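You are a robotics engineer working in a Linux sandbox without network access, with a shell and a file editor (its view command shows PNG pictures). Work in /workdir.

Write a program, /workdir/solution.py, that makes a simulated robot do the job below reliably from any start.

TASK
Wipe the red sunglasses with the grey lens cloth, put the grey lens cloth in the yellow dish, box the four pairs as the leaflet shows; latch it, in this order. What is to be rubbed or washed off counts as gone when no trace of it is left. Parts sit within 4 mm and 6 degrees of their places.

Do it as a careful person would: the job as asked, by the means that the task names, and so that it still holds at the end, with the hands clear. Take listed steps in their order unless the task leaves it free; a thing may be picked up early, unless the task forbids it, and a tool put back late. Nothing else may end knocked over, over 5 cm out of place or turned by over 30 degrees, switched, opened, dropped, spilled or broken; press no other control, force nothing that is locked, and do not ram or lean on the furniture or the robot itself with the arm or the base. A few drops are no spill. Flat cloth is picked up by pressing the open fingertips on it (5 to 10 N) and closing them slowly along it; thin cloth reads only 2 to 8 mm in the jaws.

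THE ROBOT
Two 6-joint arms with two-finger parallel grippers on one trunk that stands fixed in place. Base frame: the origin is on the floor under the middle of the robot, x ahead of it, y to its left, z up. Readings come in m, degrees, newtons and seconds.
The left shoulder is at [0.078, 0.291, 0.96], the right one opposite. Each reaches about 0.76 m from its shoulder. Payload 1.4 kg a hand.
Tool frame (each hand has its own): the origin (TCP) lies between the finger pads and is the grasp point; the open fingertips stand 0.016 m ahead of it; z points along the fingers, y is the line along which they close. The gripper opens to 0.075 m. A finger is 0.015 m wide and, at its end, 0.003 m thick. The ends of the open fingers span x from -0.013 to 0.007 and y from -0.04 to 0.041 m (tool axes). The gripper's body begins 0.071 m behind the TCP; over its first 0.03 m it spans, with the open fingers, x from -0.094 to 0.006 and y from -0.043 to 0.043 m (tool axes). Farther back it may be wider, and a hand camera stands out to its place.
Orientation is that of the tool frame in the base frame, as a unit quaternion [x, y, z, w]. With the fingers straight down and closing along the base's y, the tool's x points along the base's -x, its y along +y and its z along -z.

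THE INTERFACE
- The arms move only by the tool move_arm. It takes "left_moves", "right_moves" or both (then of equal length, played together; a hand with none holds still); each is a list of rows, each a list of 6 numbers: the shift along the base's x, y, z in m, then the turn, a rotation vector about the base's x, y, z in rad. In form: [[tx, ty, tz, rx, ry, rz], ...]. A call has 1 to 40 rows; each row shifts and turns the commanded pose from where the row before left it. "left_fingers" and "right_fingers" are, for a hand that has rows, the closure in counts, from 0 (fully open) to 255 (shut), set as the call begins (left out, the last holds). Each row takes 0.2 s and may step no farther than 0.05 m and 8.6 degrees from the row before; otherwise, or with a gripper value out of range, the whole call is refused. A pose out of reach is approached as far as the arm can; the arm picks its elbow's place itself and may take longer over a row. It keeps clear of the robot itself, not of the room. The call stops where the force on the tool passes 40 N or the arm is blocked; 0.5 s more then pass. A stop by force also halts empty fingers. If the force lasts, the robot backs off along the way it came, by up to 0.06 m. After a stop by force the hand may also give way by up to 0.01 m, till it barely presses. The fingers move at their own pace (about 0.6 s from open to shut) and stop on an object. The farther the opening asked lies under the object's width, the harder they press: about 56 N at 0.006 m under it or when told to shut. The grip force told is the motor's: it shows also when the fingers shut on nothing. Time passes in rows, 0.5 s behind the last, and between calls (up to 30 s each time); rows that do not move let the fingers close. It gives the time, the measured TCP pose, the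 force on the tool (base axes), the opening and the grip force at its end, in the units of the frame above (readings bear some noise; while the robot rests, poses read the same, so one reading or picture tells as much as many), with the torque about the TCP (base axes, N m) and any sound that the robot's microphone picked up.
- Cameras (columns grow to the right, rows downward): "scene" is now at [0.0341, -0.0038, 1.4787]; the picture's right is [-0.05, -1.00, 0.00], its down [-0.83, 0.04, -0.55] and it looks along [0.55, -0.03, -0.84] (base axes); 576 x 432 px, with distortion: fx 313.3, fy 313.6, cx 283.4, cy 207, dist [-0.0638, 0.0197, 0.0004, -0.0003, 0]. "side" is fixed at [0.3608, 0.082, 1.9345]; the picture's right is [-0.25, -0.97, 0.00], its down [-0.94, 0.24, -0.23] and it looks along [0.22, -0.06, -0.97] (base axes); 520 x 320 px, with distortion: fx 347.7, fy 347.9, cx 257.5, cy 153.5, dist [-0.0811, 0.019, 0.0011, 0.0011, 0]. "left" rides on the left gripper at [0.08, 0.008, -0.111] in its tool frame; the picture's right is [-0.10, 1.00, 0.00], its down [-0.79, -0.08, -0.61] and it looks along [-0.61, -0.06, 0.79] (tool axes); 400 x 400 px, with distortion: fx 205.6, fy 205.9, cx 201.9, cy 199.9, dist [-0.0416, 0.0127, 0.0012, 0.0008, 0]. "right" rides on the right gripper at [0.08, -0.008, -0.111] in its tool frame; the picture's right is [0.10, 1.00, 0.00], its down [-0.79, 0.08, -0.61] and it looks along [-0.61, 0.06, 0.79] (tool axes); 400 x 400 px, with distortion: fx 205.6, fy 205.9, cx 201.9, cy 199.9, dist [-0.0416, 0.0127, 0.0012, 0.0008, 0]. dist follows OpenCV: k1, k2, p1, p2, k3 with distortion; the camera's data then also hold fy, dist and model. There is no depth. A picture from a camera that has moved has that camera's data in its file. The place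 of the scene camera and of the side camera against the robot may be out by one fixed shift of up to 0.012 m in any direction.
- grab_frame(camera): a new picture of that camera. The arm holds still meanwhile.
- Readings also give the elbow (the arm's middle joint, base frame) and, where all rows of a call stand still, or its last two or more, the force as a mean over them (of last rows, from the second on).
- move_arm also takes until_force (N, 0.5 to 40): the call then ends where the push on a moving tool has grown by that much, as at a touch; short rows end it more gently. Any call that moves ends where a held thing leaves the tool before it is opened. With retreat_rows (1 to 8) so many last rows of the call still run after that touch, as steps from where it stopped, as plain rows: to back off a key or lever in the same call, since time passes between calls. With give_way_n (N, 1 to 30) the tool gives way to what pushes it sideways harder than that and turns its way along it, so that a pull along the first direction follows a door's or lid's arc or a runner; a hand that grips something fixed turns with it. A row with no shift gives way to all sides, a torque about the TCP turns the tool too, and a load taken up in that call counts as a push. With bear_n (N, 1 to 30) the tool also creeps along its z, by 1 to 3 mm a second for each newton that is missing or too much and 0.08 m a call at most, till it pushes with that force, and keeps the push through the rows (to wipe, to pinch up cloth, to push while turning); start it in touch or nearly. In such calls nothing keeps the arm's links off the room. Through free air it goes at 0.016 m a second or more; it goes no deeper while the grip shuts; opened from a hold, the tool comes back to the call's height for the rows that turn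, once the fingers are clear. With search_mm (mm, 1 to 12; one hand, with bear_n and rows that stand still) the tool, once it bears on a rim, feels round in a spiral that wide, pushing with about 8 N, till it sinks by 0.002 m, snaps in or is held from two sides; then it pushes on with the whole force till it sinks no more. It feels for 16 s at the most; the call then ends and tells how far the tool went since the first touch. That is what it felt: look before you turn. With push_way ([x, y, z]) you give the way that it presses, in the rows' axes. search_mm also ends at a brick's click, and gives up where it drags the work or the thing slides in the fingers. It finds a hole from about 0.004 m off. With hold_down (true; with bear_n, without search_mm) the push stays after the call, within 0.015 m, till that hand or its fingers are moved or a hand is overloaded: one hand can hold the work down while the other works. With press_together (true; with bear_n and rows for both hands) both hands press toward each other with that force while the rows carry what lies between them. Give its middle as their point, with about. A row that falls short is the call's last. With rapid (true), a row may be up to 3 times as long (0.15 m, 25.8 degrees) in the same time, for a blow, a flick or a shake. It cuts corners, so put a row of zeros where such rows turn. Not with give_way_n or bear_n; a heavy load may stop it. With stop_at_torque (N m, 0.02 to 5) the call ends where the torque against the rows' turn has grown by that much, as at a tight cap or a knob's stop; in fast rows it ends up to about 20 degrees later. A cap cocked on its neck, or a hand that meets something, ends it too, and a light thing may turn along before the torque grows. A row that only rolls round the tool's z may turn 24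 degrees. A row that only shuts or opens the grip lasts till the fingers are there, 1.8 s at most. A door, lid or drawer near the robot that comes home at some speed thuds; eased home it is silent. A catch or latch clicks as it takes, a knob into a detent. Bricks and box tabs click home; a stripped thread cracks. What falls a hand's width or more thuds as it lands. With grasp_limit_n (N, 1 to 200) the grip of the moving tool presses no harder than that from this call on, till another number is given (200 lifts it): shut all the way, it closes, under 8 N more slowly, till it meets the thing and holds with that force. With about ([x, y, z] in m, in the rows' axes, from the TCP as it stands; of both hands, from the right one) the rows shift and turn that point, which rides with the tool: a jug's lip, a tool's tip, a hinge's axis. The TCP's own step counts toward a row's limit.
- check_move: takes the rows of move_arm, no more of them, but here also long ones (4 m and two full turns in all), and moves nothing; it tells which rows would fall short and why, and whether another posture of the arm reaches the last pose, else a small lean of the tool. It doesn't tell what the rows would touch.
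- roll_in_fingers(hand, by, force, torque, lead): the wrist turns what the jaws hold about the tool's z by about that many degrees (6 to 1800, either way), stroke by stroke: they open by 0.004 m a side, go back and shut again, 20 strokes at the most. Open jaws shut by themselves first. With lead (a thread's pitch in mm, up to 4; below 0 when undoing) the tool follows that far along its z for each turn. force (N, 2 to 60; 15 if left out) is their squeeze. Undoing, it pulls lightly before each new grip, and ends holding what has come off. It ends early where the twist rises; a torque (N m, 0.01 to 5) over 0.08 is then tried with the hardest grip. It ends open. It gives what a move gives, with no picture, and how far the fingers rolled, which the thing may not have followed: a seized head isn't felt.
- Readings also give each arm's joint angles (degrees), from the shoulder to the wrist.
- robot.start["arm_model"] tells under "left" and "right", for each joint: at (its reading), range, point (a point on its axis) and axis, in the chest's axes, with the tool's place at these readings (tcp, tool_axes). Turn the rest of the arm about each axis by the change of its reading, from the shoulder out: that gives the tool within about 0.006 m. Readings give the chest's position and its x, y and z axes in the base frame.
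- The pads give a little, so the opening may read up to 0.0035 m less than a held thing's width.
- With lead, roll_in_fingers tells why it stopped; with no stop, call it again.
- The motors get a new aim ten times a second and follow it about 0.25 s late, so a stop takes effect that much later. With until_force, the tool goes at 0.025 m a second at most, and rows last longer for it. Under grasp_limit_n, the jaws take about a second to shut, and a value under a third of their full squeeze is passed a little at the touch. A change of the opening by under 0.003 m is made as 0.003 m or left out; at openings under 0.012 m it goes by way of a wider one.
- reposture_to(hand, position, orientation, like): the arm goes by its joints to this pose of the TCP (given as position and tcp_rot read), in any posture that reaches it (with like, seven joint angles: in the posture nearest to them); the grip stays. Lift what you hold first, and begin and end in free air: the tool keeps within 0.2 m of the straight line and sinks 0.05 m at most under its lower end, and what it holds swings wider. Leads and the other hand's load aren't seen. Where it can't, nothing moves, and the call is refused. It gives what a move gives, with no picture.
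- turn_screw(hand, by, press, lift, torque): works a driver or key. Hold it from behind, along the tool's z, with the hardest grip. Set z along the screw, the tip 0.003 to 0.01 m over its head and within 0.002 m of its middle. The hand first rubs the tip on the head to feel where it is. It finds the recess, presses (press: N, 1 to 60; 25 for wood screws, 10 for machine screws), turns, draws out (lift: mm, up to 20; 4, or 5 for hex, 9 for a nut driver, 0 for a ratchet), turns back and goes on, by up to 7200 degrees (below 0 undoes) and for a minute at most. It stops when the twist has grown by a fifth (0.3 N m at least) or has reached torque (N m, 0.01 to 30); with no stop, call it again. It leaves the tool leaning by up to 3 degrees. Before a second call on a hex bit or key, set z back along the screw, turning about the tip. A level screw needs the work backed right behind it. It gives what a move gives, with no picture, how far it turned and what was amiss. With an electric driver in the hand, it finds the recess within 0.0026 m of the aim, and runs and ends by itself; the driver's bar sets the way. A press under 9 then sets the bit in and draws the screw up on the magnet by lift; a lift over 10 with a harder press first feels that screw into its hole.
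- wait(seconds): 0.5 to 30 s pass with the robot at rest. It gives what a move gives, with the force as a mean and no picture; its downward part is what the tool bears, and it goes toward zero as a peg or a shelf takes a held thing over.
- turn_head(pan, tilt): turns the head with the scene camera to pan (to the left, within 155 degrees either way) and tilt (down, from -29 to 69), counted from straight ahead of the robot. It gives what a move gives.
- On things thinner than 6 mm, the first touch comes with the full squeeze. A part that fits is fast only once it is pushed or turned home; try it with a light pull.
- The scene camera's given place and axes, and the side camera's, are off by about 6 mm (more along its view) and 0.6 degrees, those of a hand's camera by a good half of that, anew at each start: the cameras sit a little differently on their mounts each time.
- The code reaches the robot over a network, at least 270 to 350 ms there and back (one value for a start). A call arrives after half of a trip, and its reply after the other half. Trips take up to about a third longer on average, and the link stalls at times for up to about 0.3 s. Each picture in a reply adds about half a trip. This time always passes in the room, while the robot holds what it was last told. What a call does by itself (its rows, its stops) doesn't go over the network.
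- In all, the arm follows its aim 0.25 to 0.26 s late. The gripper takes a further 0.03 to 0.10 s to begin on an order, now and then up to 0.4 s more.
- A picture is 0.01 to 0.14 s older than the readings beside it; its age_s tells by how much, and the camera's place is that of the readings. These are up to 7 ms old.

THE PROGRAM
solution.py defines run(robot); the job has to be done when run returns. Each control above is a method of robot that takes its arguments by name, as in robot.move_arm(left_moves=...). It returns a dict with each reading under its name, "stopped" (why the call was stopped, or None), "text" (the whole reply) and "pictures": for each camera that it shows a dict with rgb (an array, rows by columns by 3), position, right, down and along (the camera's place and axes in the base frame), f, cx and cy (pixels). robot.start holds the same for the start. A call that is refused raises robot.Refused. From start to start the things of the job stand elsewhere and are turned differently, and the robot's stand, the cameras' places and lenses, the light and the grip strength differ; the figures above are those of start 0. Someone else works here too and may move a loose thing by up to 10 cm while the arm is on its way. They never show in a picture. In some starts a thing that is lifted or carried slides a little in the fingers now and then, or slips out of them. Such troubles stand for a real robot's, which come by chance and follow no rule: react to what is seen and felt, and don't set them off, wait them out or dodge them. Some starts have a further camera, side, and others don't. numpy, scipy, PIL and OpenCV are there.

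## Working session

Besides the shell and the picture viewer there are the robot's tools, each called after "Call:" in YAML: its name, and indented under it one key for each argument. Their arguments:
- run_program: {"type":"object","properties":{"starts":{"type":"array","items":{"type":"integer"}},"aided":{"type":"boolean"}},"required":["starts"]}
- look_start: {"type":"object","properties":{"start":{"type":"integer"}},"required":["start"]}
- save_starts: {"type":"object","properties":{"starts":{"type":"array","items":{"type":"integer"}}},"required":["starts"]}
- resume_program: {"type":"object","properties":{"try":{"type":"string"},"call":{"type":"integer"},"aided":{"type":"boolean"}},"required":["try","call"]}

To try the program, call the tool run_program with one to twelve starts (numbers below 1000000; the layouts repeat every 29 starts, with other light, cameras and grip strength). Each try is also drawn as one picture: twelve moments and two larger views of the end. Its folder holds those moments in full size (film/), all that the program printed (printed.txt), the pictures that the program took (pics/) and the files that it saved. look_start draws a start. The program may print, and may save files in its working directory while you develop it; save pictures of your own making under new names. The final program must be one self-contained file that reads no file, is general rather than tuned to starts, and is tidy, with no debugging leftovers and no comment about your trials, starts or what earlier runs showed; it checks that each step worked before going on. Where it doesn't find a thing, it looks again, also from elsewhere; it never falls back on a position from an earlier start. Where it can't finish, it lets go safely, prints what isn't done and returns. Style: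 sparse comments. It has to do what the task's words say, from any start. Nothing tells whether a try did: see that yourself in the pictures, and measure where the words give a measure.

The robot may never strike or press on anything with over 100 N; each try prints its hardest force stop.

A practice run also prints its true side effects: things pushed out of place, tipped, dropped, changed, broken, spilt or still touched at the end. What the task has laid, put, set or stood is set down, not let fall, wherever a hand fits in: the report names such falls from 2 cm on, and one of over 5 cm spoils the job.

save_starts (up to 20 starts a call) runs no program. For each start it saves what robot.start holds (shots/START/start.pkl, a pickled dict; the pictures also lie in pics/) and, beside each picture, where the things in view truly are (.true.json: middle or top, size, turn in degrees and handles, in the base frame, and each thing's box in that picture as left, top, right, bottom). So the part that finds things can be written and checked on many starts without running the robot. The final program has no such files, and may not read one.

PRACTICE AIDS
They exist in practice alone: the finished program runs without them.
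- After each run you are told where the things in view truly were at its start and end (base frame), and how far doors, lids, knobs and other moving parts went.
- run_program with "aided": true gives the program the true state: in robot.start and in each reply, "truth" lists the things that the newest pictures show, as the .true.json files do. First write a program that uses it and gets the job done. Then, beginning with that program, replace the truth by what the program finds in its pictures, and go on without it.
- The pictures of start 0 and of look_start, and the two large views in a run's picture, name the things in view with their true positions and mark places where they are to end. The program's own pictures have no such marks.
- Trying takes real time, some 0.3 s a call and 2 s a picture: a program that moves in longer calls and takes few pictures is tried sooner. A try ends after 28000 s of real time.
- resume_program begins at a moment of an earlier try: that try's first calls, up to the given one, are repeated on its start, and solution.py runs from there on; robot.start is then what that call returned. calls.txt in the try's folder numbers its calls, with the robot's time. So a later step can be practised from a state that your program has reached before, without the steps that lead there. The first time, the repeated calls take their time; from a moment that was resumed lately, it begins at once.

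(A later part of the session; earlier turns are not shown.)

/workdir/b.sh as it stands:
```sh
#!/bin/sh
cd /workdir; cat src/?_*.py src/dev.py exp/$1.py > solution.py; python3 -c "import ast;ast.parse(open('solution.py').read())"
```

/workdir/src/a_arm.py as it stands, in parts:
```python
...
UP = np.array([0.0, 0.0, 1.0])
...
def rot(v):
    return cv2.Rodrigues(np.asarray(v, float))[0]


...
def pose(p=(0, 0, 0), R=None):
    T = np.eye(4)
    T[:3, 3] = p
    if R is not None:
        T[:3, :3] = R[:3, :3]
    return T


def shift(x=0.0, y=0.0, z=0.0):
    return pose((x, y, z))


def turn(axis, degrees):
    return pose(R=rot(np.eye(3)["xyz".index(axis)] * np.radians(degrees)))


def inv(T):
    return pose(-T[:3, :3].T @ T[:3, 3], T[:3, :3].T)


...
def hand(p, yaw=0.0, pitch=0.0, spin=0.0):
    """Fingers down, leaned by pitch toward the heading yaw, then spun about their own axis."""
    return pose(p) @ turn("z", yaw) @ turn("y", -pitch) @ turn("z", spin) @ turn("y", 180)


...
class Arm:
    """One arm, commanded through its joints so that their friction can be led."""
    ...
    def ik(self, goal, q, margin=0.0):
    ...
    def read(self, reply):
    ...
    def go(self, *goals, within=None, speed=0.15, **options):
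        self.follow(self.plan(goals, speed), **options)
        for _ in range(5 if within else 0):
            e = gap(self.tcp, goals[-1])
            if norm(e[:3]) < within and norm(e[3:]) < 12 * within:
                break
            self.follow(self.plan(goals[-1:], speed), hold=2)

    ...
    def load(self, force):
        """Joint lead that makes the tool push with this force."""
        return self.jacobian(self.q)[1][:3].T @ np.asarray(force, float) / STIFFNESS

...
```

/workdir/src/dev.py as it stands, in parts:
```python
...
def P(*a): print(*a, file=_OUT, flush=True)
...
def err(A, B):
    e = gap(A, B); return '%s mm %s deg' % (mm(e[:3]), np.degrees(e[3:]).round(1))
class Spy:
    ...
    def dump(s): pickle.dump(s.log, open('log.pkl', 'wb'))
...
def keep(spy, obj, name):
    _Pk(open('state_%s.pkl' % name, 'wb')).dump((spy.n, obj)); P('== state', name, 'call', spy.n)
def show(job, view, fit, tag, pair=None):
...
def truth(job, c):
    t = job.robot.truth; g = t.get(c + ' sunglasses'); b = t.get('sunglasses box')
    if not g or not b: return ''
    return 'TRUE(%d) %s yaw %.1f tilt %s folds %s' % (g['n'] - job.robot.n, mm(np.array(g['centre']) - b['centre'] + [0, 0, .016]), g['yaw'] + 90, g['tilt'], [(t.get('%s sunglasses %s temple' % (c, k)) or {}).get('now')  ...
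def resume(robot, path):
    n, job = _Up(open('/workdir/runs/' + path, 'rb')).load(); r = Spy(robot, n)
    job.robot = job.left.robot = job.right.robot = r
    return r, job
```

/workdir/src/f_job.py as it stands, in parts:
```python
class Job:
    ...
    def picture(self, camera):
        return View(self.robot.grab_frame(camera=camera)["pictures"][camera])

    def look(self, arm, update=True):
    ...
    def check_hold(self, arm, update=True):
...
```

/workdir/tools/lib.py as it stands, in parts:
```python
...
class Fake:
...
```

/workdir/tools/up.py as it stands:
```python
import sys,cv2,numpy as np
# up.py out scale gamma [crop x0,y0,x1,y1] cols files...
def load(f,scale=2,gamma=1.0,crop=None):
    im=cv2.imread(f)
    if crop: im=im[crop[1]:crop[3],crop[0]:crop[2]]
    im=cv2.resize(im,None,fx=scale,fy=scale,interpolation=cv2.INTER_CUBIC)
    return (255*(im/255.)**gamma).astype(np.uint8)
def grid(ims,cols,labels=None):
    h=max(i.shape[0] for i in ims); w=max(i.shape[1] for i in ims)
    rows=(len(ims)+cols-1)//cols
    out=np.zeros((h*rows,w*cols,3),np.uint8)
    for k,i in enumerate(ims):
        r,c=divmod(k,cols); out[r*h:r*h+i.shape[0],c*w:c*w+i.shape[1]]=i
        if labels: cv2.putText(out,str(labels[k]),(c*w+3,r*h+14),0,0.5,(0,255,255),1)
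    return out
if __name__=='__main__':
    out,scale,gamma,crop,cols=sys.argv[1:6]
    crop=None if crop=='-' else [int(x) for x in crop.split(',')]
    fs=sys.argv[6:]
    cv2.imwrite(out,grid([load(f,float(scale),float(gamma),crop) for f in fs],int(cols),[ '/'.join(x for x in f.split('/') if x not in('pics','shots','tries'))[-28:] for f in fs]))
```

```bash
cd /workdir && cat runs/019_start13/out.txt
```

```text
box scan [ 0.49  -0.012  0.75   0.   ] 0.085186005
mount 92 [  83.3    5.5 -111.7]
5 scene 230/0.89 surprise [ 1.4 -4.5 -4. ] [ 2.  -0.9 -1. ] box [ 0.4875 -0.0075  0.7511  0.0013]
mount 71 [  83.4    5.9 -112. ]
7 scene 182/0.80 surprise [1.9 0.8 0.6] [ 0.1 -0.1 -0.2] box [ 0.4863 -0.0061  0.7512 -0.0006]
9 scene 175/0.95 surprise [-2.1 -1.7  2.8] [-0.6  0.1 -0.4] box [ 0.4849 -0.0047  0.7561 -0.0027]
9 spot green 0.61 0/0.00 green rel box [77.8 90.2  0. ] [  0.    0.  -41.3] folds [0. 0.] | TRUE(0) [ -61. -195.   23.] yaw 0.0 tilt 0 folds [0.0, 0.0]
9 spot orange 0.49 179/0.89 orange rel box [-64.3 366.5   0.1] [0.  0.1 0.1] folds [-0. -0.] | TRUE(0) [-64. 365.  22.] yaw 0.0 tilt 0 folds [0.0, 0.0]
9 spot white 0.57 1/0.06 white rel box [73.7 95.9  0. ] [  0.    0.  -40.1] folds [0. 0.] | TRUE(0) [ -61. -370.   23.] yaw 0.0 tilt 0 folds [0.0, 0.0]
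9 spot red 0.05 179/0.90 red rel box [-61.1 194.9  -0. ] [0.  0.1 0.1] folds [ 1. -0.] | TRUE(0) [-61. 195.  23.] yaw 0.0 tilt 0 folds [0.0, 0.0]
mount 68 [  79.3   -7.6 -113.6]
11 scene 224/0.85 surprise [ 0.2 -0.3  6. ] [ 1.5 -1.2 -2.5] box [ 0.4893 -0.0018  0.7573  0.0069]
mount 79 [  79.4   -7.3 -113.9]
13 scene 170/0.77 surprise [ 0.5  0.2 -2.4] [-0.3 -0.4 -0.4] box [ 0.4901 -0.0007  0.7575  0.0081]
15 scene 151/0.93 surprise [0.5 1.8 1.8] [ 0.1 -0.3 -0.3] box [ 0.4877 -0.0007  0.7599 -0.0003]
15 spot green 0.39 131/0.68 green rel box [ -61.  -194.6   -0. ] [-0.   0.  -0.2] folds [-0.  0.] | TRUE(0) [ -61. -195.   23.] yaw 0.0 tilt 0 folds [0.0, 0.0]
15 spot white 0.24 186/0.95 white rel box [ -61.2 -371.    -0. ] [0.  0.  0.1] folds [ 1. -0.] | TRUE(0) [ -61. -370.   23.] yaw 0.0 tilt 0 folds [0.0, 0.0]
== state surveyed call 16
18 scene 144/0.83 surprise [-0.8  0.1 -0.3] [-0.2  0.2  0. ] box [ 0.4879 -0.0005  0.7592  0.0007]
18 near 77/0.70 green rel box [ -61.  -194.7    0.6] [-0.   0.  -0.1] folds [0. 0.] | TRUE(0) [ -61. -195.   23.] yaw 0.0 tilt 0 folds [0.0, 0.0]
20 scene 62/0.73 surprise [-0.7  0.1 -1.3] [0.1 0.1 0.2] box [ 0.4883 -0.0003  0.7574  0.0016]
20 near 86/0.62 green rel box [ -60.9 -196.7    2.3] [-0.1  0.1 -0.4] folds [1. 2.] | TRUE(0) [ -61. -195.   23.] yaw 0.0 tilt 0 folds [0.0, 0.0]
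22 scene 16/0.70 surprise [0.  0.  0.1] [ 0.  -0.1 -0. ] box [ 0.4882 -0.0004  0.7569  0.0013]
22 at 55/0.42 green rel box [ -60.9 -197.3    2.4] [-0.1  0.1 -0.3] folds [0. 2.] | TRUE(0) [ -61. -195.   23.] yaw 0.0 tilt 0 folds [0.0, 0.0]
grasp err [-0.   1.6 -0.1] mm [0.2 0.3 0.4] deg
width 0.0031
25 scene 105/0.90 surprise [ 0.1  0.4 -0.3] [0.  0.  0.1] box [ 0.4882 -0.0003  0.7568  0.0014]
25 held 48/0.56 green rel box [ -60.9 -196.7   61.1] [-0.6 -3.4  0.6] folds [1. 0.] | TRUE(0) [ -62. -194.   81.] yaw 0.0 tilt 4 folds [0.0, 0.0]
   in hand change [3.1 0.4 0.9] mm [ 0.5  3.7 -0.7] deg
== state taken call 25
27 held 48/0.59 green rel box [-108.5   13.1  274. ] [ 53.7 -55.2  32. ] folds [-0.  0.] | TRUE(0) [-117.   -2.  285.] yaw 57.0 tilt 76 folds [-0.0, 0.0]
   in hand change [0.8 0.2 0.6] mm [ 0.4  0.8 -1.1] deg
29 other 137/0.72 green rel box [-109.8   15.8  277.4] [ 55.1 -55.4  30.5] folds [-2.  1.] | TRUE(0) [-117.   -2.  285.] yaw 57.0 tilt 76 folds [-0.0, 0.1]
[-1.3  2.7  3.4] mm [ 1.7  0.7 -0.4] deg
== state met call 30
```

```bash
cd /workdir && d=runs/019_start13; python3 tools/up.py v/a.png 0.62 1 - 3 $d/f0015_spot_green.jpg $d/f0018_near.jpg $d/f0020_near.jpg $d/f0022_at.jpg $d/f0025_held.jpg $d/f0029_other.jpg; python3 tools/up.py v/b.png 1.6 0.7 - 1 $d/p0030_scene.png
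```

```text
(no output)
```

View /workdir/v/a.png

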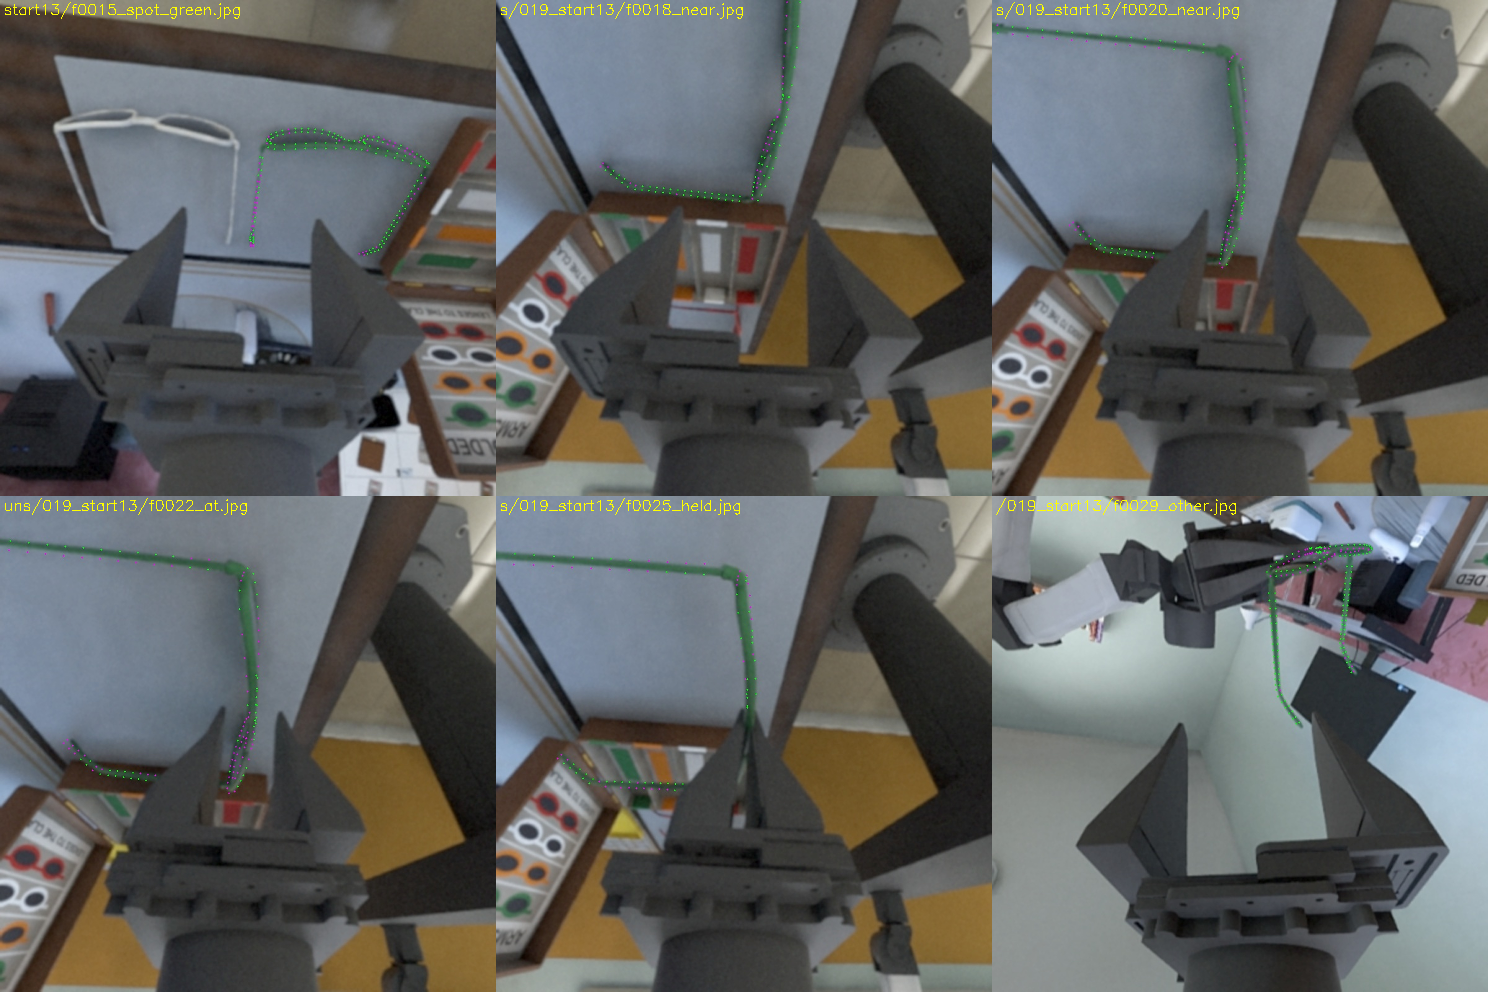

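View /workdir/v/b.png

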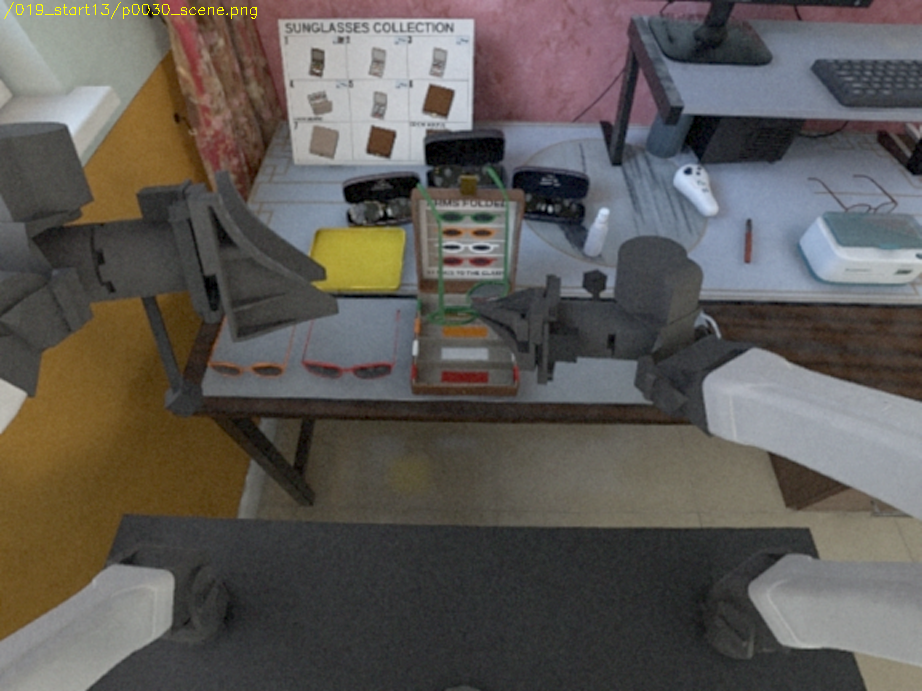

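```bash
cd /workdir && cat > tools/meet.py <<'EOF'
from lib import *
import itertools
st=pickle.load(open('shots/0/start.pkl','rb'))
A={1:Arm(Fake(st),'left'),-1:Arm(Fake(st),'right')}
lo=np.array([-140,-60,15,-88,5,-118]);hi=np.array([160,110,170,88,175,118])
def sol(a,T):
    q,m=a.ik(T,np.radians([30,10,110,-20,50,0])); d=np.degrees(q); return d.round(),round(np.minimum(d-lo,hi-d).min() if m<1e-3 else -50)
s=1;res=[]
for x0,y0,z0,yaw,pitch,spin in itertools.product((.3,.36),(-.04,0,.04),(1.05,1.12),(80,90,100),(70,80,90),(-75,-60,-40)):
    H=hand([x0,y0,z0],-s*yaw,pitch,s*spin); G=H@inv(hand([-.0085,s*.004,.037],-s*90,15))
    q,m=sol(A[s],H)
    if m<15: continue
    r=[sol(A[-s],G@shift(*p)@turn('x',-s*32)@turn('z',180)) for p in[(.05,.10,.03),(.018,.0,.03),(.05,-.10,.03),(.05,-.14,-.04)]]
    res.append((min([m]+[k[1] for k in r]),x0,y0,z0,yaw,pitch,spin,q,*[k[0] for k in r]))
for r in sorted(res,key=lambda r:-r[0])[:10]: print(*r)
EOF
time python3 tools/meet.py
```

```text
22 0.3 0 1.12 90 90 -60 [ 33. -21. 140. -28.  33. -60.] [ 26.   5. 103.  -6.  41.  19.] [ 30. -17. 119.   0.  45.  21.] [ 33. -29. 108.  22.  49.  21.] [ 11. -35. 105.  38.  27.  12.]
22 0.36 0 1.12 90 90 -75 [ 27.  -9. 133. -35.  27. -75.] [23. 13. 91. -7. 40.  9.] [ 26. -10. 116. -10.  43.  10.] [ 30. -28. 115.   9.  47.  10.] [ 10. -36. 116.  20.  27.   6.]
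20 0.3 0.04 1.12 80 90 -75 [ 31. -33. 148. -25.  41. -75.] [33. 11. 93. -8. 39.  9.] [ 36. -11. 117.  -9.  42.  10.] [ 39. -29. 116.   9.  46.  10.] [ 18. -37. 116.  21.  25.   5.]
20 0.3 0.04 1.12 90 90 -60 [ 25. -26. 143. -26.  25. -60.] [31.  9. 99. -7. 46. 21.] [ 37. -12. 115.  -3.  52.  22.] [ 42. -24. 106.  18.  57.  23.] [ 25. -34. 107.  30.  41.  19.]
19 0.3 -0.04 1.05 100 90 -40 [ 35.  -2. 139. -48.  25. -40.] [ 18.   5. 126. -21.  41.  33.] [ 22. -19. 135.  -7.  44.  35.] [ 21. -30. 119.  20.  44.  35.] [ -0. -34. 113.  44.  24.  18.]
19 0.3 -0.04 1.12 100 90 -40 [ 35.  -9. 128. -29.  25. -40.] [ 18.   0. 115.  -5.  41.  33.] [ 22. -20. 119.  10.  44.  35.] [ 21. -24.  99.  34.  44.  35.] [ -0. -26.  91.  58.  24.  18.]
19 0.3 0.04 1.12 90 90 -40 [ 24. -25. 139. -24.  24. -40.] [ 30.  14. 100.  -4.  43.  34.] [ 34.  -6. 109.   5.  46.  36.] [ 33. -11.  91.  29.  46.  36.] [ 18. -17.  89.  43.  32.  27.]
19 0.36 0 1.05 90 90 -75 [ 27.   1. 143. -54.  27. -75.] [ 23.  15. 105. -23.  40.   9.] [ 26.  -7. 130. -26.  43.  10.] [ 30. -30. 132.  -6.  47.  10.] [ 10. -41. 134.   6.  27.   6.]
19 0.36 0 1.05 90 90 -60 [ 27.  -0. 141. -51.  27. -60.] [ 22.  20. 101. -17.  38.  18.] [ 25.  -3. 123. -17.  40.  19.] [ 26. -21. 120.   4.  41.  19.] [  8. -29. 119.  20.  24.  10.]
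19 0.36 0 1.12 90 90 -60 [ 27.  -9. 131. -32.  27. -60.] [22. 17. 88. -2. 38. 18.] [ 25.  -5. 109.  -1.  40.  19.] [ 26. -18. 101.  19.  41.  19.] [  8. -23. 100.  35.  24.  10.]
real	0m6.804s
user	0m6.813s
sys	0m0.121s
```

```bash
cd /workdir && python3 - <<'EOF'
f=open('src/f_job.py').read()
i=f.index('\n\nLYING')
f=f[:i]+'''
    def inspect(self, pusher, pair, spreads):
        holder = pusher.other
        view = self.look(pusher, False)
        fit = pair.fit(view, pair.pose, spreads)
        show(self, view, fit, 'inspect', pair)  #D
        P('    ', err(pair.pose, fit.pose))  #D
        pair.pose, pair.folds = fit.pose, fit.folds

    def fold(self, holder):
        pair, pusher, s = holder.held, holder.other, holder.sign
        holder.go(hand([0.34, s * 0.15, 1.0], -s * 80, 45, -s * 20), hand([0.32, 0, 1.08], -s * 90, 90, -s * 65), hold=5)
        pair.pose = holder.tcp @ pair.in_hand
        lean = turn("x", -s * 32) @ turn("z", 180)
        hinge = np.array(pair.shape["temple"][:3]) / 1000

        def at(side, degrees, back=0.0):
            p = (hinge + rot(-UP * np.radians(degrees)) @ [0.05, 0.008, 0]) * [1, side, 1]
            return pair.pose @ pose(p) @ lean @ shift(z=-back)

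        watch = pair.pose @ shift(0.05, 0, 0.03) @ lean @ shift(z=-0.08)
        pusher.go(watch @ shift(z=-0.06), watch, hold=5, width=0)
        self.inspect(pusher, pair, [0.005] * 3 + [0.05] * 5)
        for k, side, shut in ((1, 1, 88), (0, -1, 84)):
            pusher.go(at(side, -20, 0.07), at(side, -20), speed=0.1)
            self.picture(pusher.side)  #D
            for a in (20, 50, 80, 92):
                pusher.go(at(side, a - 15), at(side, a), speed=0.05)
                self.picture(pusher.side)  #D
                P(a, err(at(side, a), pusher.tcp), pusher.force, holder.force, truth(self, pair.colour))  #D
            pusher.go(pair.pose @ shift(0.02) @ inv(pair.pose) @ at(side, 90), pair.pose @ shift(0.02) @ inv(pair.pose) @ at(side, 90, 0.07), watch, speed=0.1, hold=5)
            pair.folds[k] = np.radians(shut)
            self.inspect(pusher, pair, [0.003] * 3 + [0.04] * 3 + [0.1, 0.1])
'''+f[i:]
open('src/f_job.py','w').write(f)
EOF
cat > exp/t2.py <<'EOF'
def run(robot):
    r,J=resume(robot,'019_start13/state_taken.pkl')
    try:
        J.fold(J.right)
        J.check_hold(J.right,False)
        keep(r,J,'folded')
    except Exception: P(traceback.format_exc())
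    finally: r.dump()
EOF
./b.sh t2
```

```text
(no output)
```

Call:
resume_program:
  try: "019_start13"
  call: 25
  aided: true

```text
start 13: the program ran to its end; ended at 107 s after 28 calls; force stops 0; side effects: co green is still touched; picture: runs/020_start13/film.png
truly, at the start (base frame, m): red sunglasses middle [0.426, 0.195, 0.776], turned -90.0 degrees; dish top [0.686, 0.219, 0.754], turned -90.0 degrees; green sunglasses middle [0.426, -0.195, 0.776], turned -90.0 degrees; orange sunglasses middle [0.423, 0.365, 0.775], turned -90.0 degrees; white sunglasses middle [0.426, -0.37, 0.776], turned -90.0 degrees; red sunglasses right temple middle [0.515, 0.27, 0.775], turned to 0.0 degrees (shut 88.0, open 0.0); orange sunglasses left temple middle [0.51, 0.301, 0.776], turned to 0.0 degrees (shut 84.0, open 0.0); red sunglasses left temple middle [0.515, 0.12, 0.775], turned to 0.0 degrees (shut 84.0, open 0.0); sunglasses box middle [0.487, 0.0, 0.769], turned -90.0 degrees; padded display board middle [0.487, 0.0, 0.751], turned -90.0 degrees; green sunglasses right temple middle [0.515, -0.12, 0.776], turned to 0.0 degrees (shut 88.0, open 0.0); orange sunglasses right temple middle [0.51, 0.429, 0.776], turned to 0.0 degrees (shut 88.0, open 0.0); brass clasp middle [0.63, 0.0, 0.991], turned to 90.0 degrees (shut 0.0, open 90.0); sunglasses box lid middle [0.623, 0.0, 0.877], turned to 100.0 degrees (shut 0.0, open 100.0); green sunglasses left temple middle [0.515, -0.27, 0.776], turned to 0.0 degrees (shut 84.0, open 0.0); white sunglasses right temple middle [0.515, -0.295, 0.775], turned to 0.0 degrees (shut 88.0, open 0.0)
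truly, at the end (base frame, m): red sunglasses middle [0.426, 0.195, 0.776], turned -90.0 degrees; dish top [0.686, 0.219, 0.754], turned -90.0 degrees; green sunglasses middle [0.311, 0.026, 1.08], turned -14.0 degrees; orange sunglasses middle [0.423, 0.365, 0.775], turned -90.0 degrees; white sunglasses middle [0.426, -0.37, 0.776], turned -90.0 degrees; green sunglasses right temple middle [0.319, 0.024, 1.085], turned to 88.5 degrees (shut 88.0, open 0.0); green sunglasses left temple middle [0.358, 0.018, 1.131], turned to 42.4 degrees (shut 84.0, open 0.0); brass clasp middle [0.63, 0.0, 0.992], turned to 90.0 degrees (shut 0.0, open 90.0); sunglasses box middle [0.487, 0.0, 0.769], turned -90.0 degrees; padded display board middle [0.487, 0.0, 0.751], turned -90.0 degrees; sunglasses box lid middle [0.623, 0.0, 0.877], turned to 100.0 degrees (shut 0.0, open 100.0); red sunglasses left temple middle [0.515, 0.12, 0.775], turned to 0.0 degrees (shut 84.0, open 0.0); red sunglasses right temple middle [0.515, 0.27, 0.775], turned to 0.0 degrees (shut 88.0, open 0.0)
truly, parts that move: red sunglasses right temple turns from 88 (shut) to 0 (open) degrees: 0 at the start, 0 to 0 on the way, 0 at the end; orange sunglasses left temple turns from 84 (shut) to 0 (open) degrees: 0 at the start, 0 to 0 on the way, 0 at the end; red sunglasses left temple turns from 84 (shut) to 0 (open) degrees: 0 at the start, 0 to 0 on the way, 0 at the end; green sunglasses right temple turns from 88 (shut) to 0 (open) degrees: 0 at the start, 0 to 88.5 on the way, 88.5 at the end; orange sunglasses right temple turns from 88 (shut) to 0 (open) degrees: 0 at the start, 0 to 0 on the way, 0 at the end; brass clasp turns from 0 (shut) to 90 (open) degrees: 90 at the start, 90 to 90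 on the way, 90 at the end; sunglasses box lid turns from 0 (shut) to 100 (open) degrees: 100 at the start, 100 to 100 on the way, 100 at the end; green sunglasses left temple turns from 84 (shut) to 0 (open) degrees: 0 at the start, 0 to 42.4 on the way, 42.4 at the end
```

```bash
cd /workdir && cat runs/020_start13/out.txt; python3 tools/up.py v/a.png 0.9 .8 - 4 runs/020_start13/p0*_left.png
```

```text
28 inspect 129/0.73 green rel box [-154.5   41.7  326.7] [ 68.6 -59.6  38.2] folds [-1.  0.] | TRUE(0) [-159.   19.  329.] yaw 73.0 tilt 87 folds [-0.0, 0.1]
     [-0.9  6.3  3.8] mm [ 2.1 -0.4 -0.5] deg
20 [-2.4  0.1 -7.3] mm [ 0.6  0.8 -0.4] deg [-1.4 -0.5 -0.3] [-0.1 -1.3  2. ] TRUE(0) [-159.   19.  329.] yaw 73.0 tilt 87 folds [-0.0, 18.9]
50 [-0.  -0.5  0.3] mm [ 0.   0.2 -0. ] deg [ 0.3 -1.   2.8] [-0.6 -1.2  3.4] TRUE(0) [-159.   19.  329.] yaw 73.0 tilt 87 folds [-0.0, 49.5]
80 [-0.6  1.3  1.3] mm [-0.  -0.  -0.1] deg [-0.4 -0.7  2.3] [ 0.2 -1.2  2.4] TRUE(0) [-159.   19.  329.] yaw 73.0 tilt 87 folds [-0.0, 81.8]
92 [-0.8  0.3  3.6] mm [-0.2 -0.3 -0.1] deg [ 3.4 -1.1  2.7] [ 0.6 -0.3  1.2] TRUE(0) [-160.   20.  327.] yaw 73.0 tilt 87 folds [-0.0, 88.5]
40 inspect 88/0.58 green rel box [-153.6   44.3  326. ] [ 69.1 -59.9  37.4] folds [-2. 95.] | TRUE(0) [-160.   20.  328.] yaw 73.0 tilt 87 folds [-0.0, 88.5]
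     [ 0.9  2.5 -0.6] mm [ 0.8  0.3 -0.3] deg
20 [ 4.7  0.8 -2.2] mm [-0.2 -0.3  0.3] deg [ 4.7 -1.   1.2] [-0.1 -0.4  0.6] TRUE(0) [-160.   20.  329.] yaw 73.0 tilt 87 folds [14.2, 88.5]
50 [14.9  3.2  1.1] mm [ 0.4 -1.4  2.9] deg [6.2 0.4 1.1] [-2.8 -1.2  1.1] TRUE(0) [-172.   25.  331.] yaw 76.0 tilt 88 folds [18.3, 88.5]
80 [21.7  3.5 10.4] mm [-0.4 -4.8  4.6] deg [ 8.1 -0.1  1.5] [-3.  -0.5  1.7] TRUE(0) [-184.   29.  328.] yaw 79.0 tilt 88 folds [23.4, 88.5]
92 [22.8  2.2 13.9] mm [-0.7 -5.6  4.7] deg [9.5 0.7 1.4] [-4.3 -1.   0.5] TRUE(0) [-187.   29.  325.] yaw 79.0 tilt 89 folds [26.1, 88.5]
52 inspect 47/0.30 green rel box [-159.7   43.9  320.3] [ 67.4 -59.5  40.7] folds [ 88. 102.] | TRUE(0) [-176.   26.  327.] yaw 76.0 tilt 87 folds [42.4, 88.5]
     [-6.1 -0.4 -5.7] mm [-2.4 -1.8  1.4] deg
53 held 29/0.41 green rel box [-168.2   40.3  321.9] [ 70.9 -58.5  39.7] folds [ 88. 101.] | TRUE(0) [-176.   26.  327.] yaw 76.0 tilt 87 folds [42.4, 88.5]
   in hand change [ 0.3 -0.5 -0. ] mm [-0.2  3.1 -0.2] deg
== state folded call 53
```

View /workdir/v/a.png

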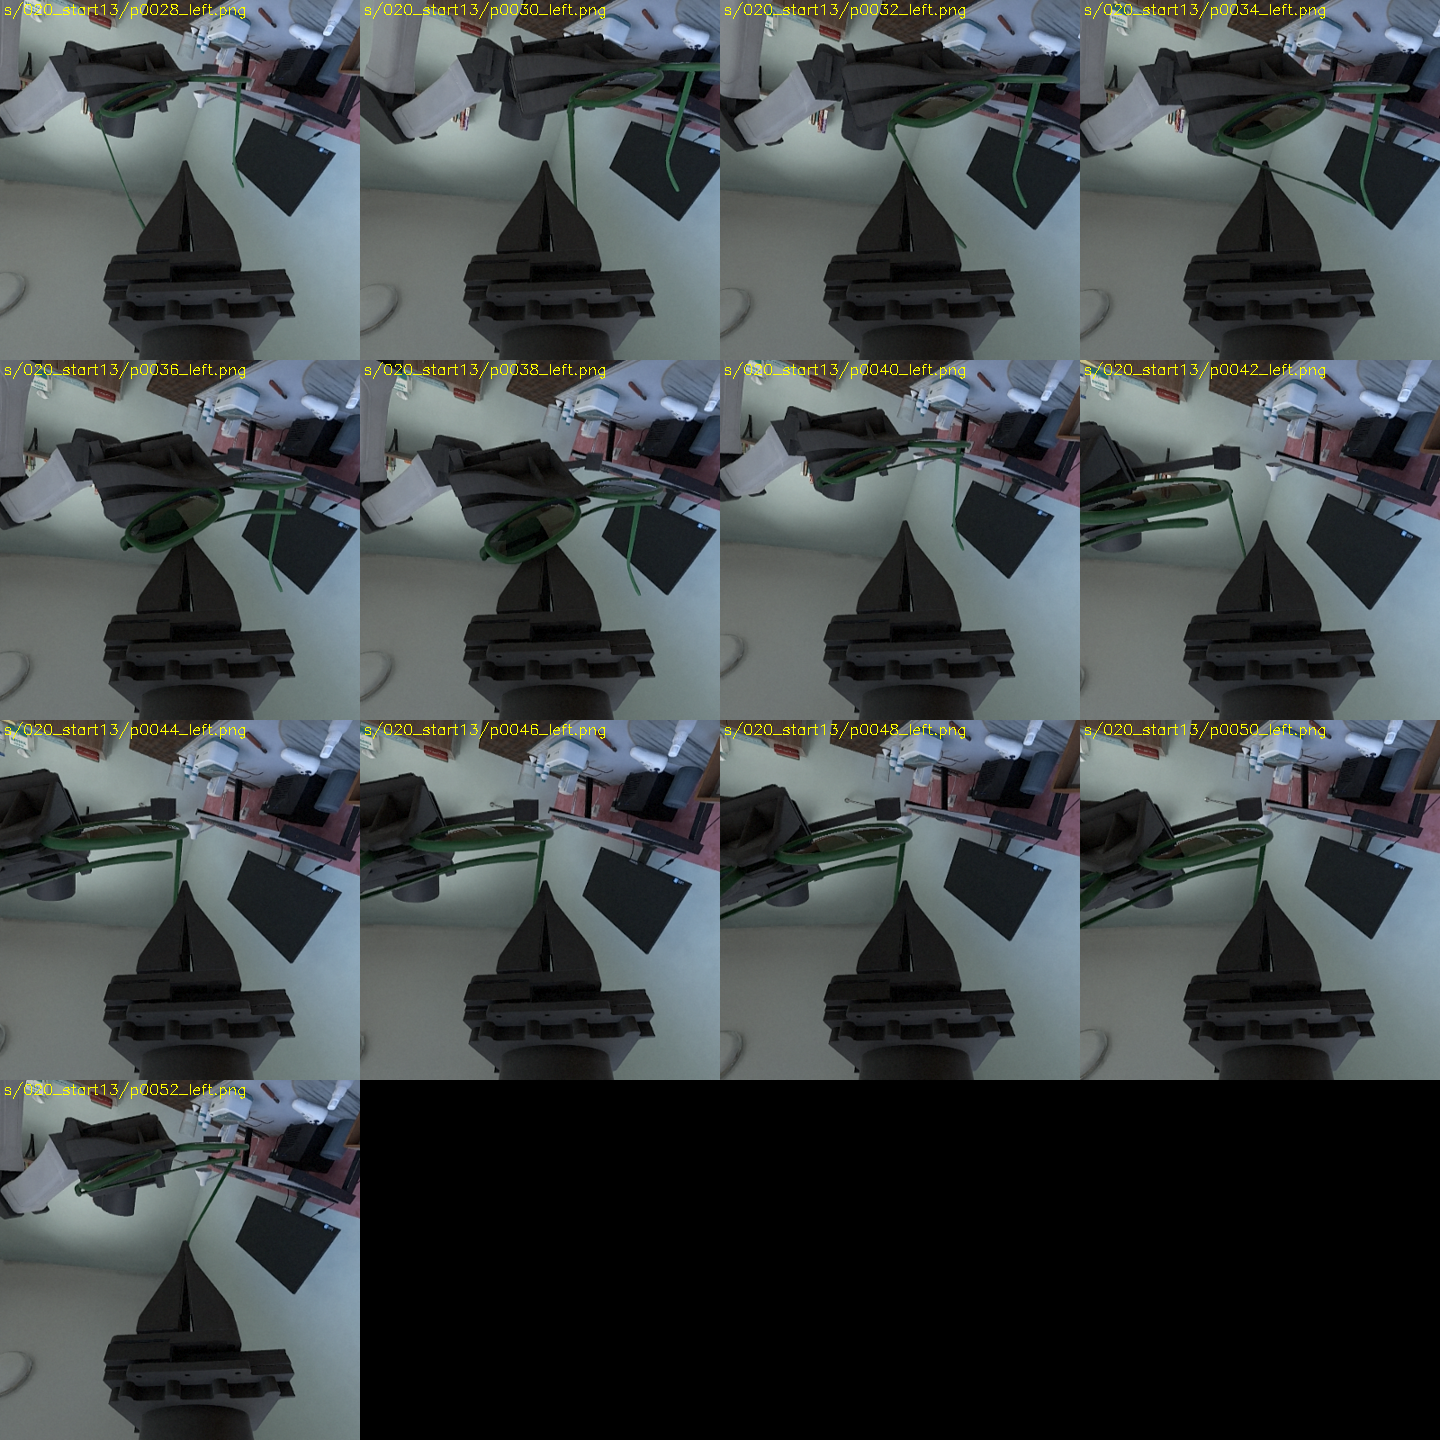

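```bash
cd /workdir && python3 - <<'EOF'
f=open('src/f_job.py').read()
i=f.index('        lean = turn("x"'); j=f.index('\n\nLYING')
f=f[:i]+'''        lean = turn("x", -s * 32) @ turn("z", 180)
        hinge = np.array(pair.shape["temple"][:3]) / 1000

        def at(side, degrees, back=0.0, off=0.0):
            p = (hinge + rot(-UP * np.radians(degrees)) @ [0.047, 0.008 + off, -0.004]) * [1, side, 1]
            spin = side * (90 - max(degrees, 0)) * (0.8 if side == s else 0.3)
            return pair.pose @ pose(p) @ lean @ turn("z", spin) @ shift(z=-back)

        watch = pair.pose @ shift(0.085, 0, 0.03) @ lean @ shift(z=-0.08)
        pusher.go(watch @ shift(z=-0.06), watch, hold=5, width=0)
        self.inspect(pusher, pair, [0.005] * 3 + [0.05] * 5)
        for k, side, shut in ((1, 1, 88), (0, -1, 84)):
            pusher.go(at(side, 0, 0.07, 0.02), at(side, 0, 0, 0.02), speed=0.1)
            self.picture(pusher.side)  #D
            for a in (20, 50, 75, shut + 4):
                pusher.go(at(side, a - 15), at(side, a), speed=0.05)
                self.picture(pusher.side)  #D
                P(a, err(at(side, a), pusher.tcp), pusher.force, holder.force, truth(self, pair.colour))  #D
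            pusher.go(at(side, shut, 0, 0.02), at(side, shut, 0.07, 0.03), watch, speed=0.1, hold=5)
            pair.folds[k] = np.radians(shut)
            self.inspect(pusher, pair, [0.003] * 3 + [0.04] * 3 + [0.1, 0.1])
'''+f[j:]
open('src/f_job.py','w').write(f)
EOF
./b.sh t2
```

```text
(no output)
```

Call:
resume_program:
  try: "019_start13"
  call: 25
  aided: true

```text
start 13: the program ran to its end; ended at 112 s after 28 calls; force stops 0; side effects: co green is still touched; picture: runs/021_start13/film.png
truly, at the start (base frame, m): red sunglasses middle [0.426, 0.195, 0.776], turned -90.0 degrees; dish top [0.686, 0.219, 0.754], turned -90.0 degrees; green sunglasses middle [0.426, -0.195, 0.776], turned -90.0 degrees; orange sunglasses middle [0.423, 0.365, 0.775], turned -90.0 degrees; white sunglasses middle [0.426, -0.37, 0.776], turned -90.0 degrees; red sunglasses right temple middle [0.515, 0.27, 0.775], turned to 0.0 degrees (shut 88.0, open 0.0); orange sunglasses left temple middle [0.51, 0.301, 0.776], turned to 0.0 degrees (shut 84.0, open 0.0); red sunglasses left temple middle [0.515, 0.12, 0.775], turned to 0.0 degrees (shut 84.0, open 0.0); sunglasses box middle [0.487, 0.0, 0.769], turned -90.0 degrees; padded display board middle [0.487, 0.0, 0.751], turned -90.0 degrees; green sunglasses right temple middle [0.515, -0.12, 0.776], turned to 0.0 degrees (shut 88.0, open 0.0); orange sunglasses right temple middle [0.51, 0.429, 0.776], turned to 0.0 degrees (shut 88.0, open 0.0); brass clasp middle [0.63, 0.0, 0.991], turned to 90.0 degrees (shut 0.0, open 90.0); sunglasses box lid middle [0.623, 0.0, 0.877], turned to 100.0 degrees (shut 0.0, open 100.0); green sunglasses left temple middle [0.515, -0.27, 0.776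], turned to 0.0 degrees (shut 84.0, open 0.0); white sunglasses right temple middle [0.515, -0.295, 0.775], turned to 0.0 degrees (shut 88.0, open 0.0)
truly, at the end (base frame, m): red sunglasses middle [0.426, 0.195, 0.776], turned -90.0 degrees; dish top [0.686, 0.219, 0.754], turned -90.0 degrees; green sunglasses middle [0.325, 0.02, 1.081], turned -17.0 degrees; orange sunglasses middle [0.423, 0.365, 0.775], turned -90.0 degrees; white sunglasses middle [0.426, -0.37, 0.776], turned -90.0 degrees; green sunglasses right temple middle [0.333, 0.018, 1.086], turned to 88.5 degrees (shut 88.0, open 0.0); green sunglasses left temple middle [0.327, 0.021, 1.096], turned to 83.5 degrees (shut 84.0, open 0.0); brass clasp middle [0.63, 0.0, 0.992], turned to 90.0 degrees (shut 0.0, open 90.0); sunglasses box middle [0.487, 0.0, 0.769], turned -90.0 degrees; sunglasses box lid middle [0.623, 0.0, 0.877], turned to 100.0 degrees (shut 0.0, open 100.0); padded display board middle [0.487, 0.0, 0.751], turned -90.0 degrees; red sunglasses left temple middle [0.515, 0.12, 0.775], turned to 0.0 degrees (shut 84.0, open 0.0); red sunglasses right temple middle [0.515, 0.27, 0.775], turned to 0.0 degrees (shut 88.0, open 0.0)
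truly, parts that move: red sunglasses right temple turns from 88 (shut) to 0 (open) degrees: 0 at the start, 0 to 0 on the way, 0 at the end; orange sunglasses left temple turns from 84 (shut) to 0 (open) degrees: 0 at the start, 0 to 0 on the way, 0 at the end; red sunglasses left temple turns from 84 (shut) to 0 (open) degrees: 0 at the start, 0 to 0 on the way, 0 at the end; green sunglasses right temple turns from 88 (shut) to 0 (open) degrees: 0 at the start, 0 to 88.5 on the way, 88.5 at the end; orange sunglasses right temple turns from 88 (shut) to 0 (open) degrees: 0 at the start, 0 to 0 on the way, 0 at the end; brass clasp turns from 0 (shut) to 90 (open) degrees: 90 at the start, 90 to 90 on the way, 90 at the end; sunglasses box lid turns from 0 (shut) to 100 (open) degrees: 100 at the start, 100 to 100 on the way, 100 at the end; green sunglasses left temple turns from 84 (shut) to 0 (open) degrees: 0 at the start, 0 to 83.5 on the way, 83.5 at the end
```

```bash
cd /workdir && cat runs/021_start13/out.txt; python3 tools/up.py v/a.png 0.9 1 0,0,800,520 2 runs/021_start13/f0*.jpg
```

```text
28 inspect 127/0.70 green rel box [-155.1   42.6  325.3] [ 68.2 -58.8  38. ] folds [-1. -0.] | TRUE(0) [-160.   20.  328.] yaw 73.0 tilt 87 folds [-0.0, 0.1]
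     [-0.9  6.7  4.5] mm [ 1.7  0.3 -0.7] deg
20 [-0.7  0.4 -1.8] mm [ 0.3  0.2 -0.6] deg [-0.4  0.1  1.8] [ 0.4 -0.5  1.6] TRUE(0) [-160.   20.  328.] yaw 73.0 tilt 87 folds [-0.0, 21.2]
50 [-0.2 -1.   0.7] mm [ 0.1 -0.4  0.1] deg [-0.2  0.8  2.5] [-0.2  0.3  3. ] TRUE(0) [-160.   20.  328.] yaw 73.0 tilt 87 folds [-0.0, 50.6]
75 [-0.9  0.3  0.3] mm [ 0.  -0.2 -0. ] deg [-0.8 -0.4  1.4] [ 0.  -0.1  2.5] TRUE(0) [-160.   20.  328.] yaw 73.0 tilt 87 folds [-0.0, 76.2]
92 [1.4 0.6 2.8] mm [-0.4 -0.3 -0. ] deg [-0.2 -0.9  1.9] [ 0.5 -1.7  1.5] TRUE(0) [-160.   20.  327.] yaw 73.0 tilt 87 folds [-0.0, 88.5]
40 inspect 116/0.69 green rel box [-152.8   43.8  324.4] [ 67.7 -58.8  37.8] folds [-1. 88.] | TRUE(0) [-160.   20.  327.] yaw 73.0 tilt 87 folds [-0.0, 88.5]
     [ 2.3  1.3 -0.8] mm [-0.3  0.  -0.4] deg
20 [ 3.9  1.2 -0.3] mm [-0.2 -0.3  0.3] deg [ 5.1 -1.1  2. ] [-0.1 -0.6  1.5] TRUE(0) [-161.   20.  328.] yaw 73.0 tilt 87 folds [11.7, 88.5]
50 [ 1.7 -0.1 -0.2] mm [-0.   0.1  0.1] deg [ 3.3 -0.4  0.8] [-0.5 -0.7  2.8] TRUE(0) [-161.   20.  328.] yaw 73.0 tilt 87 folds [46.5, 88.5]
75 [-0.8 -2.2  0.9] mm [-0.  -0.2 -0.3] deg [ 3.5 -0.4  1. ] [ 0.8 -0.7  1.1] TRUE(0) [-161.   20.  328.] yaw 73.0 tilt 87 folds [75.6, 88.5]
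88 [1.7 0.1 3.7] mm [-0.3 -0.6  0.1] deg [3.9 0.1 2.1] [-0.6 -0.9  0.7] TRUE(0) [-162.   20.  328.] yaw 73.0 tilt 87 folds [83.5, 88.5]
52 inspect 91/0.53 green rel box [-153.4   43.7  324.8] [ 67.2 -59.1  37.7] folds [84. 88.] | TRUE(0) [-162.   20.  328.] yaw 73.0 tilt 87 folds [83.5, 88.5]
     [-0.7 -0.1  0.3] mm [-0.2 -0.2 -0.4] deg
53 held 38/0.41 green rel box [-154.6   36.9  321.4] [ 68.3 -60.5  39.2] folds [83. 88.] | TRUE(0) [-162.   20.  328.] yaw 73.0 tilt 87 folds [83.5, 88.5]
   in hand change [0.6 1.5 1.1] mm [-0.2  2.8 -1. ] deg
== state folded call 53
```

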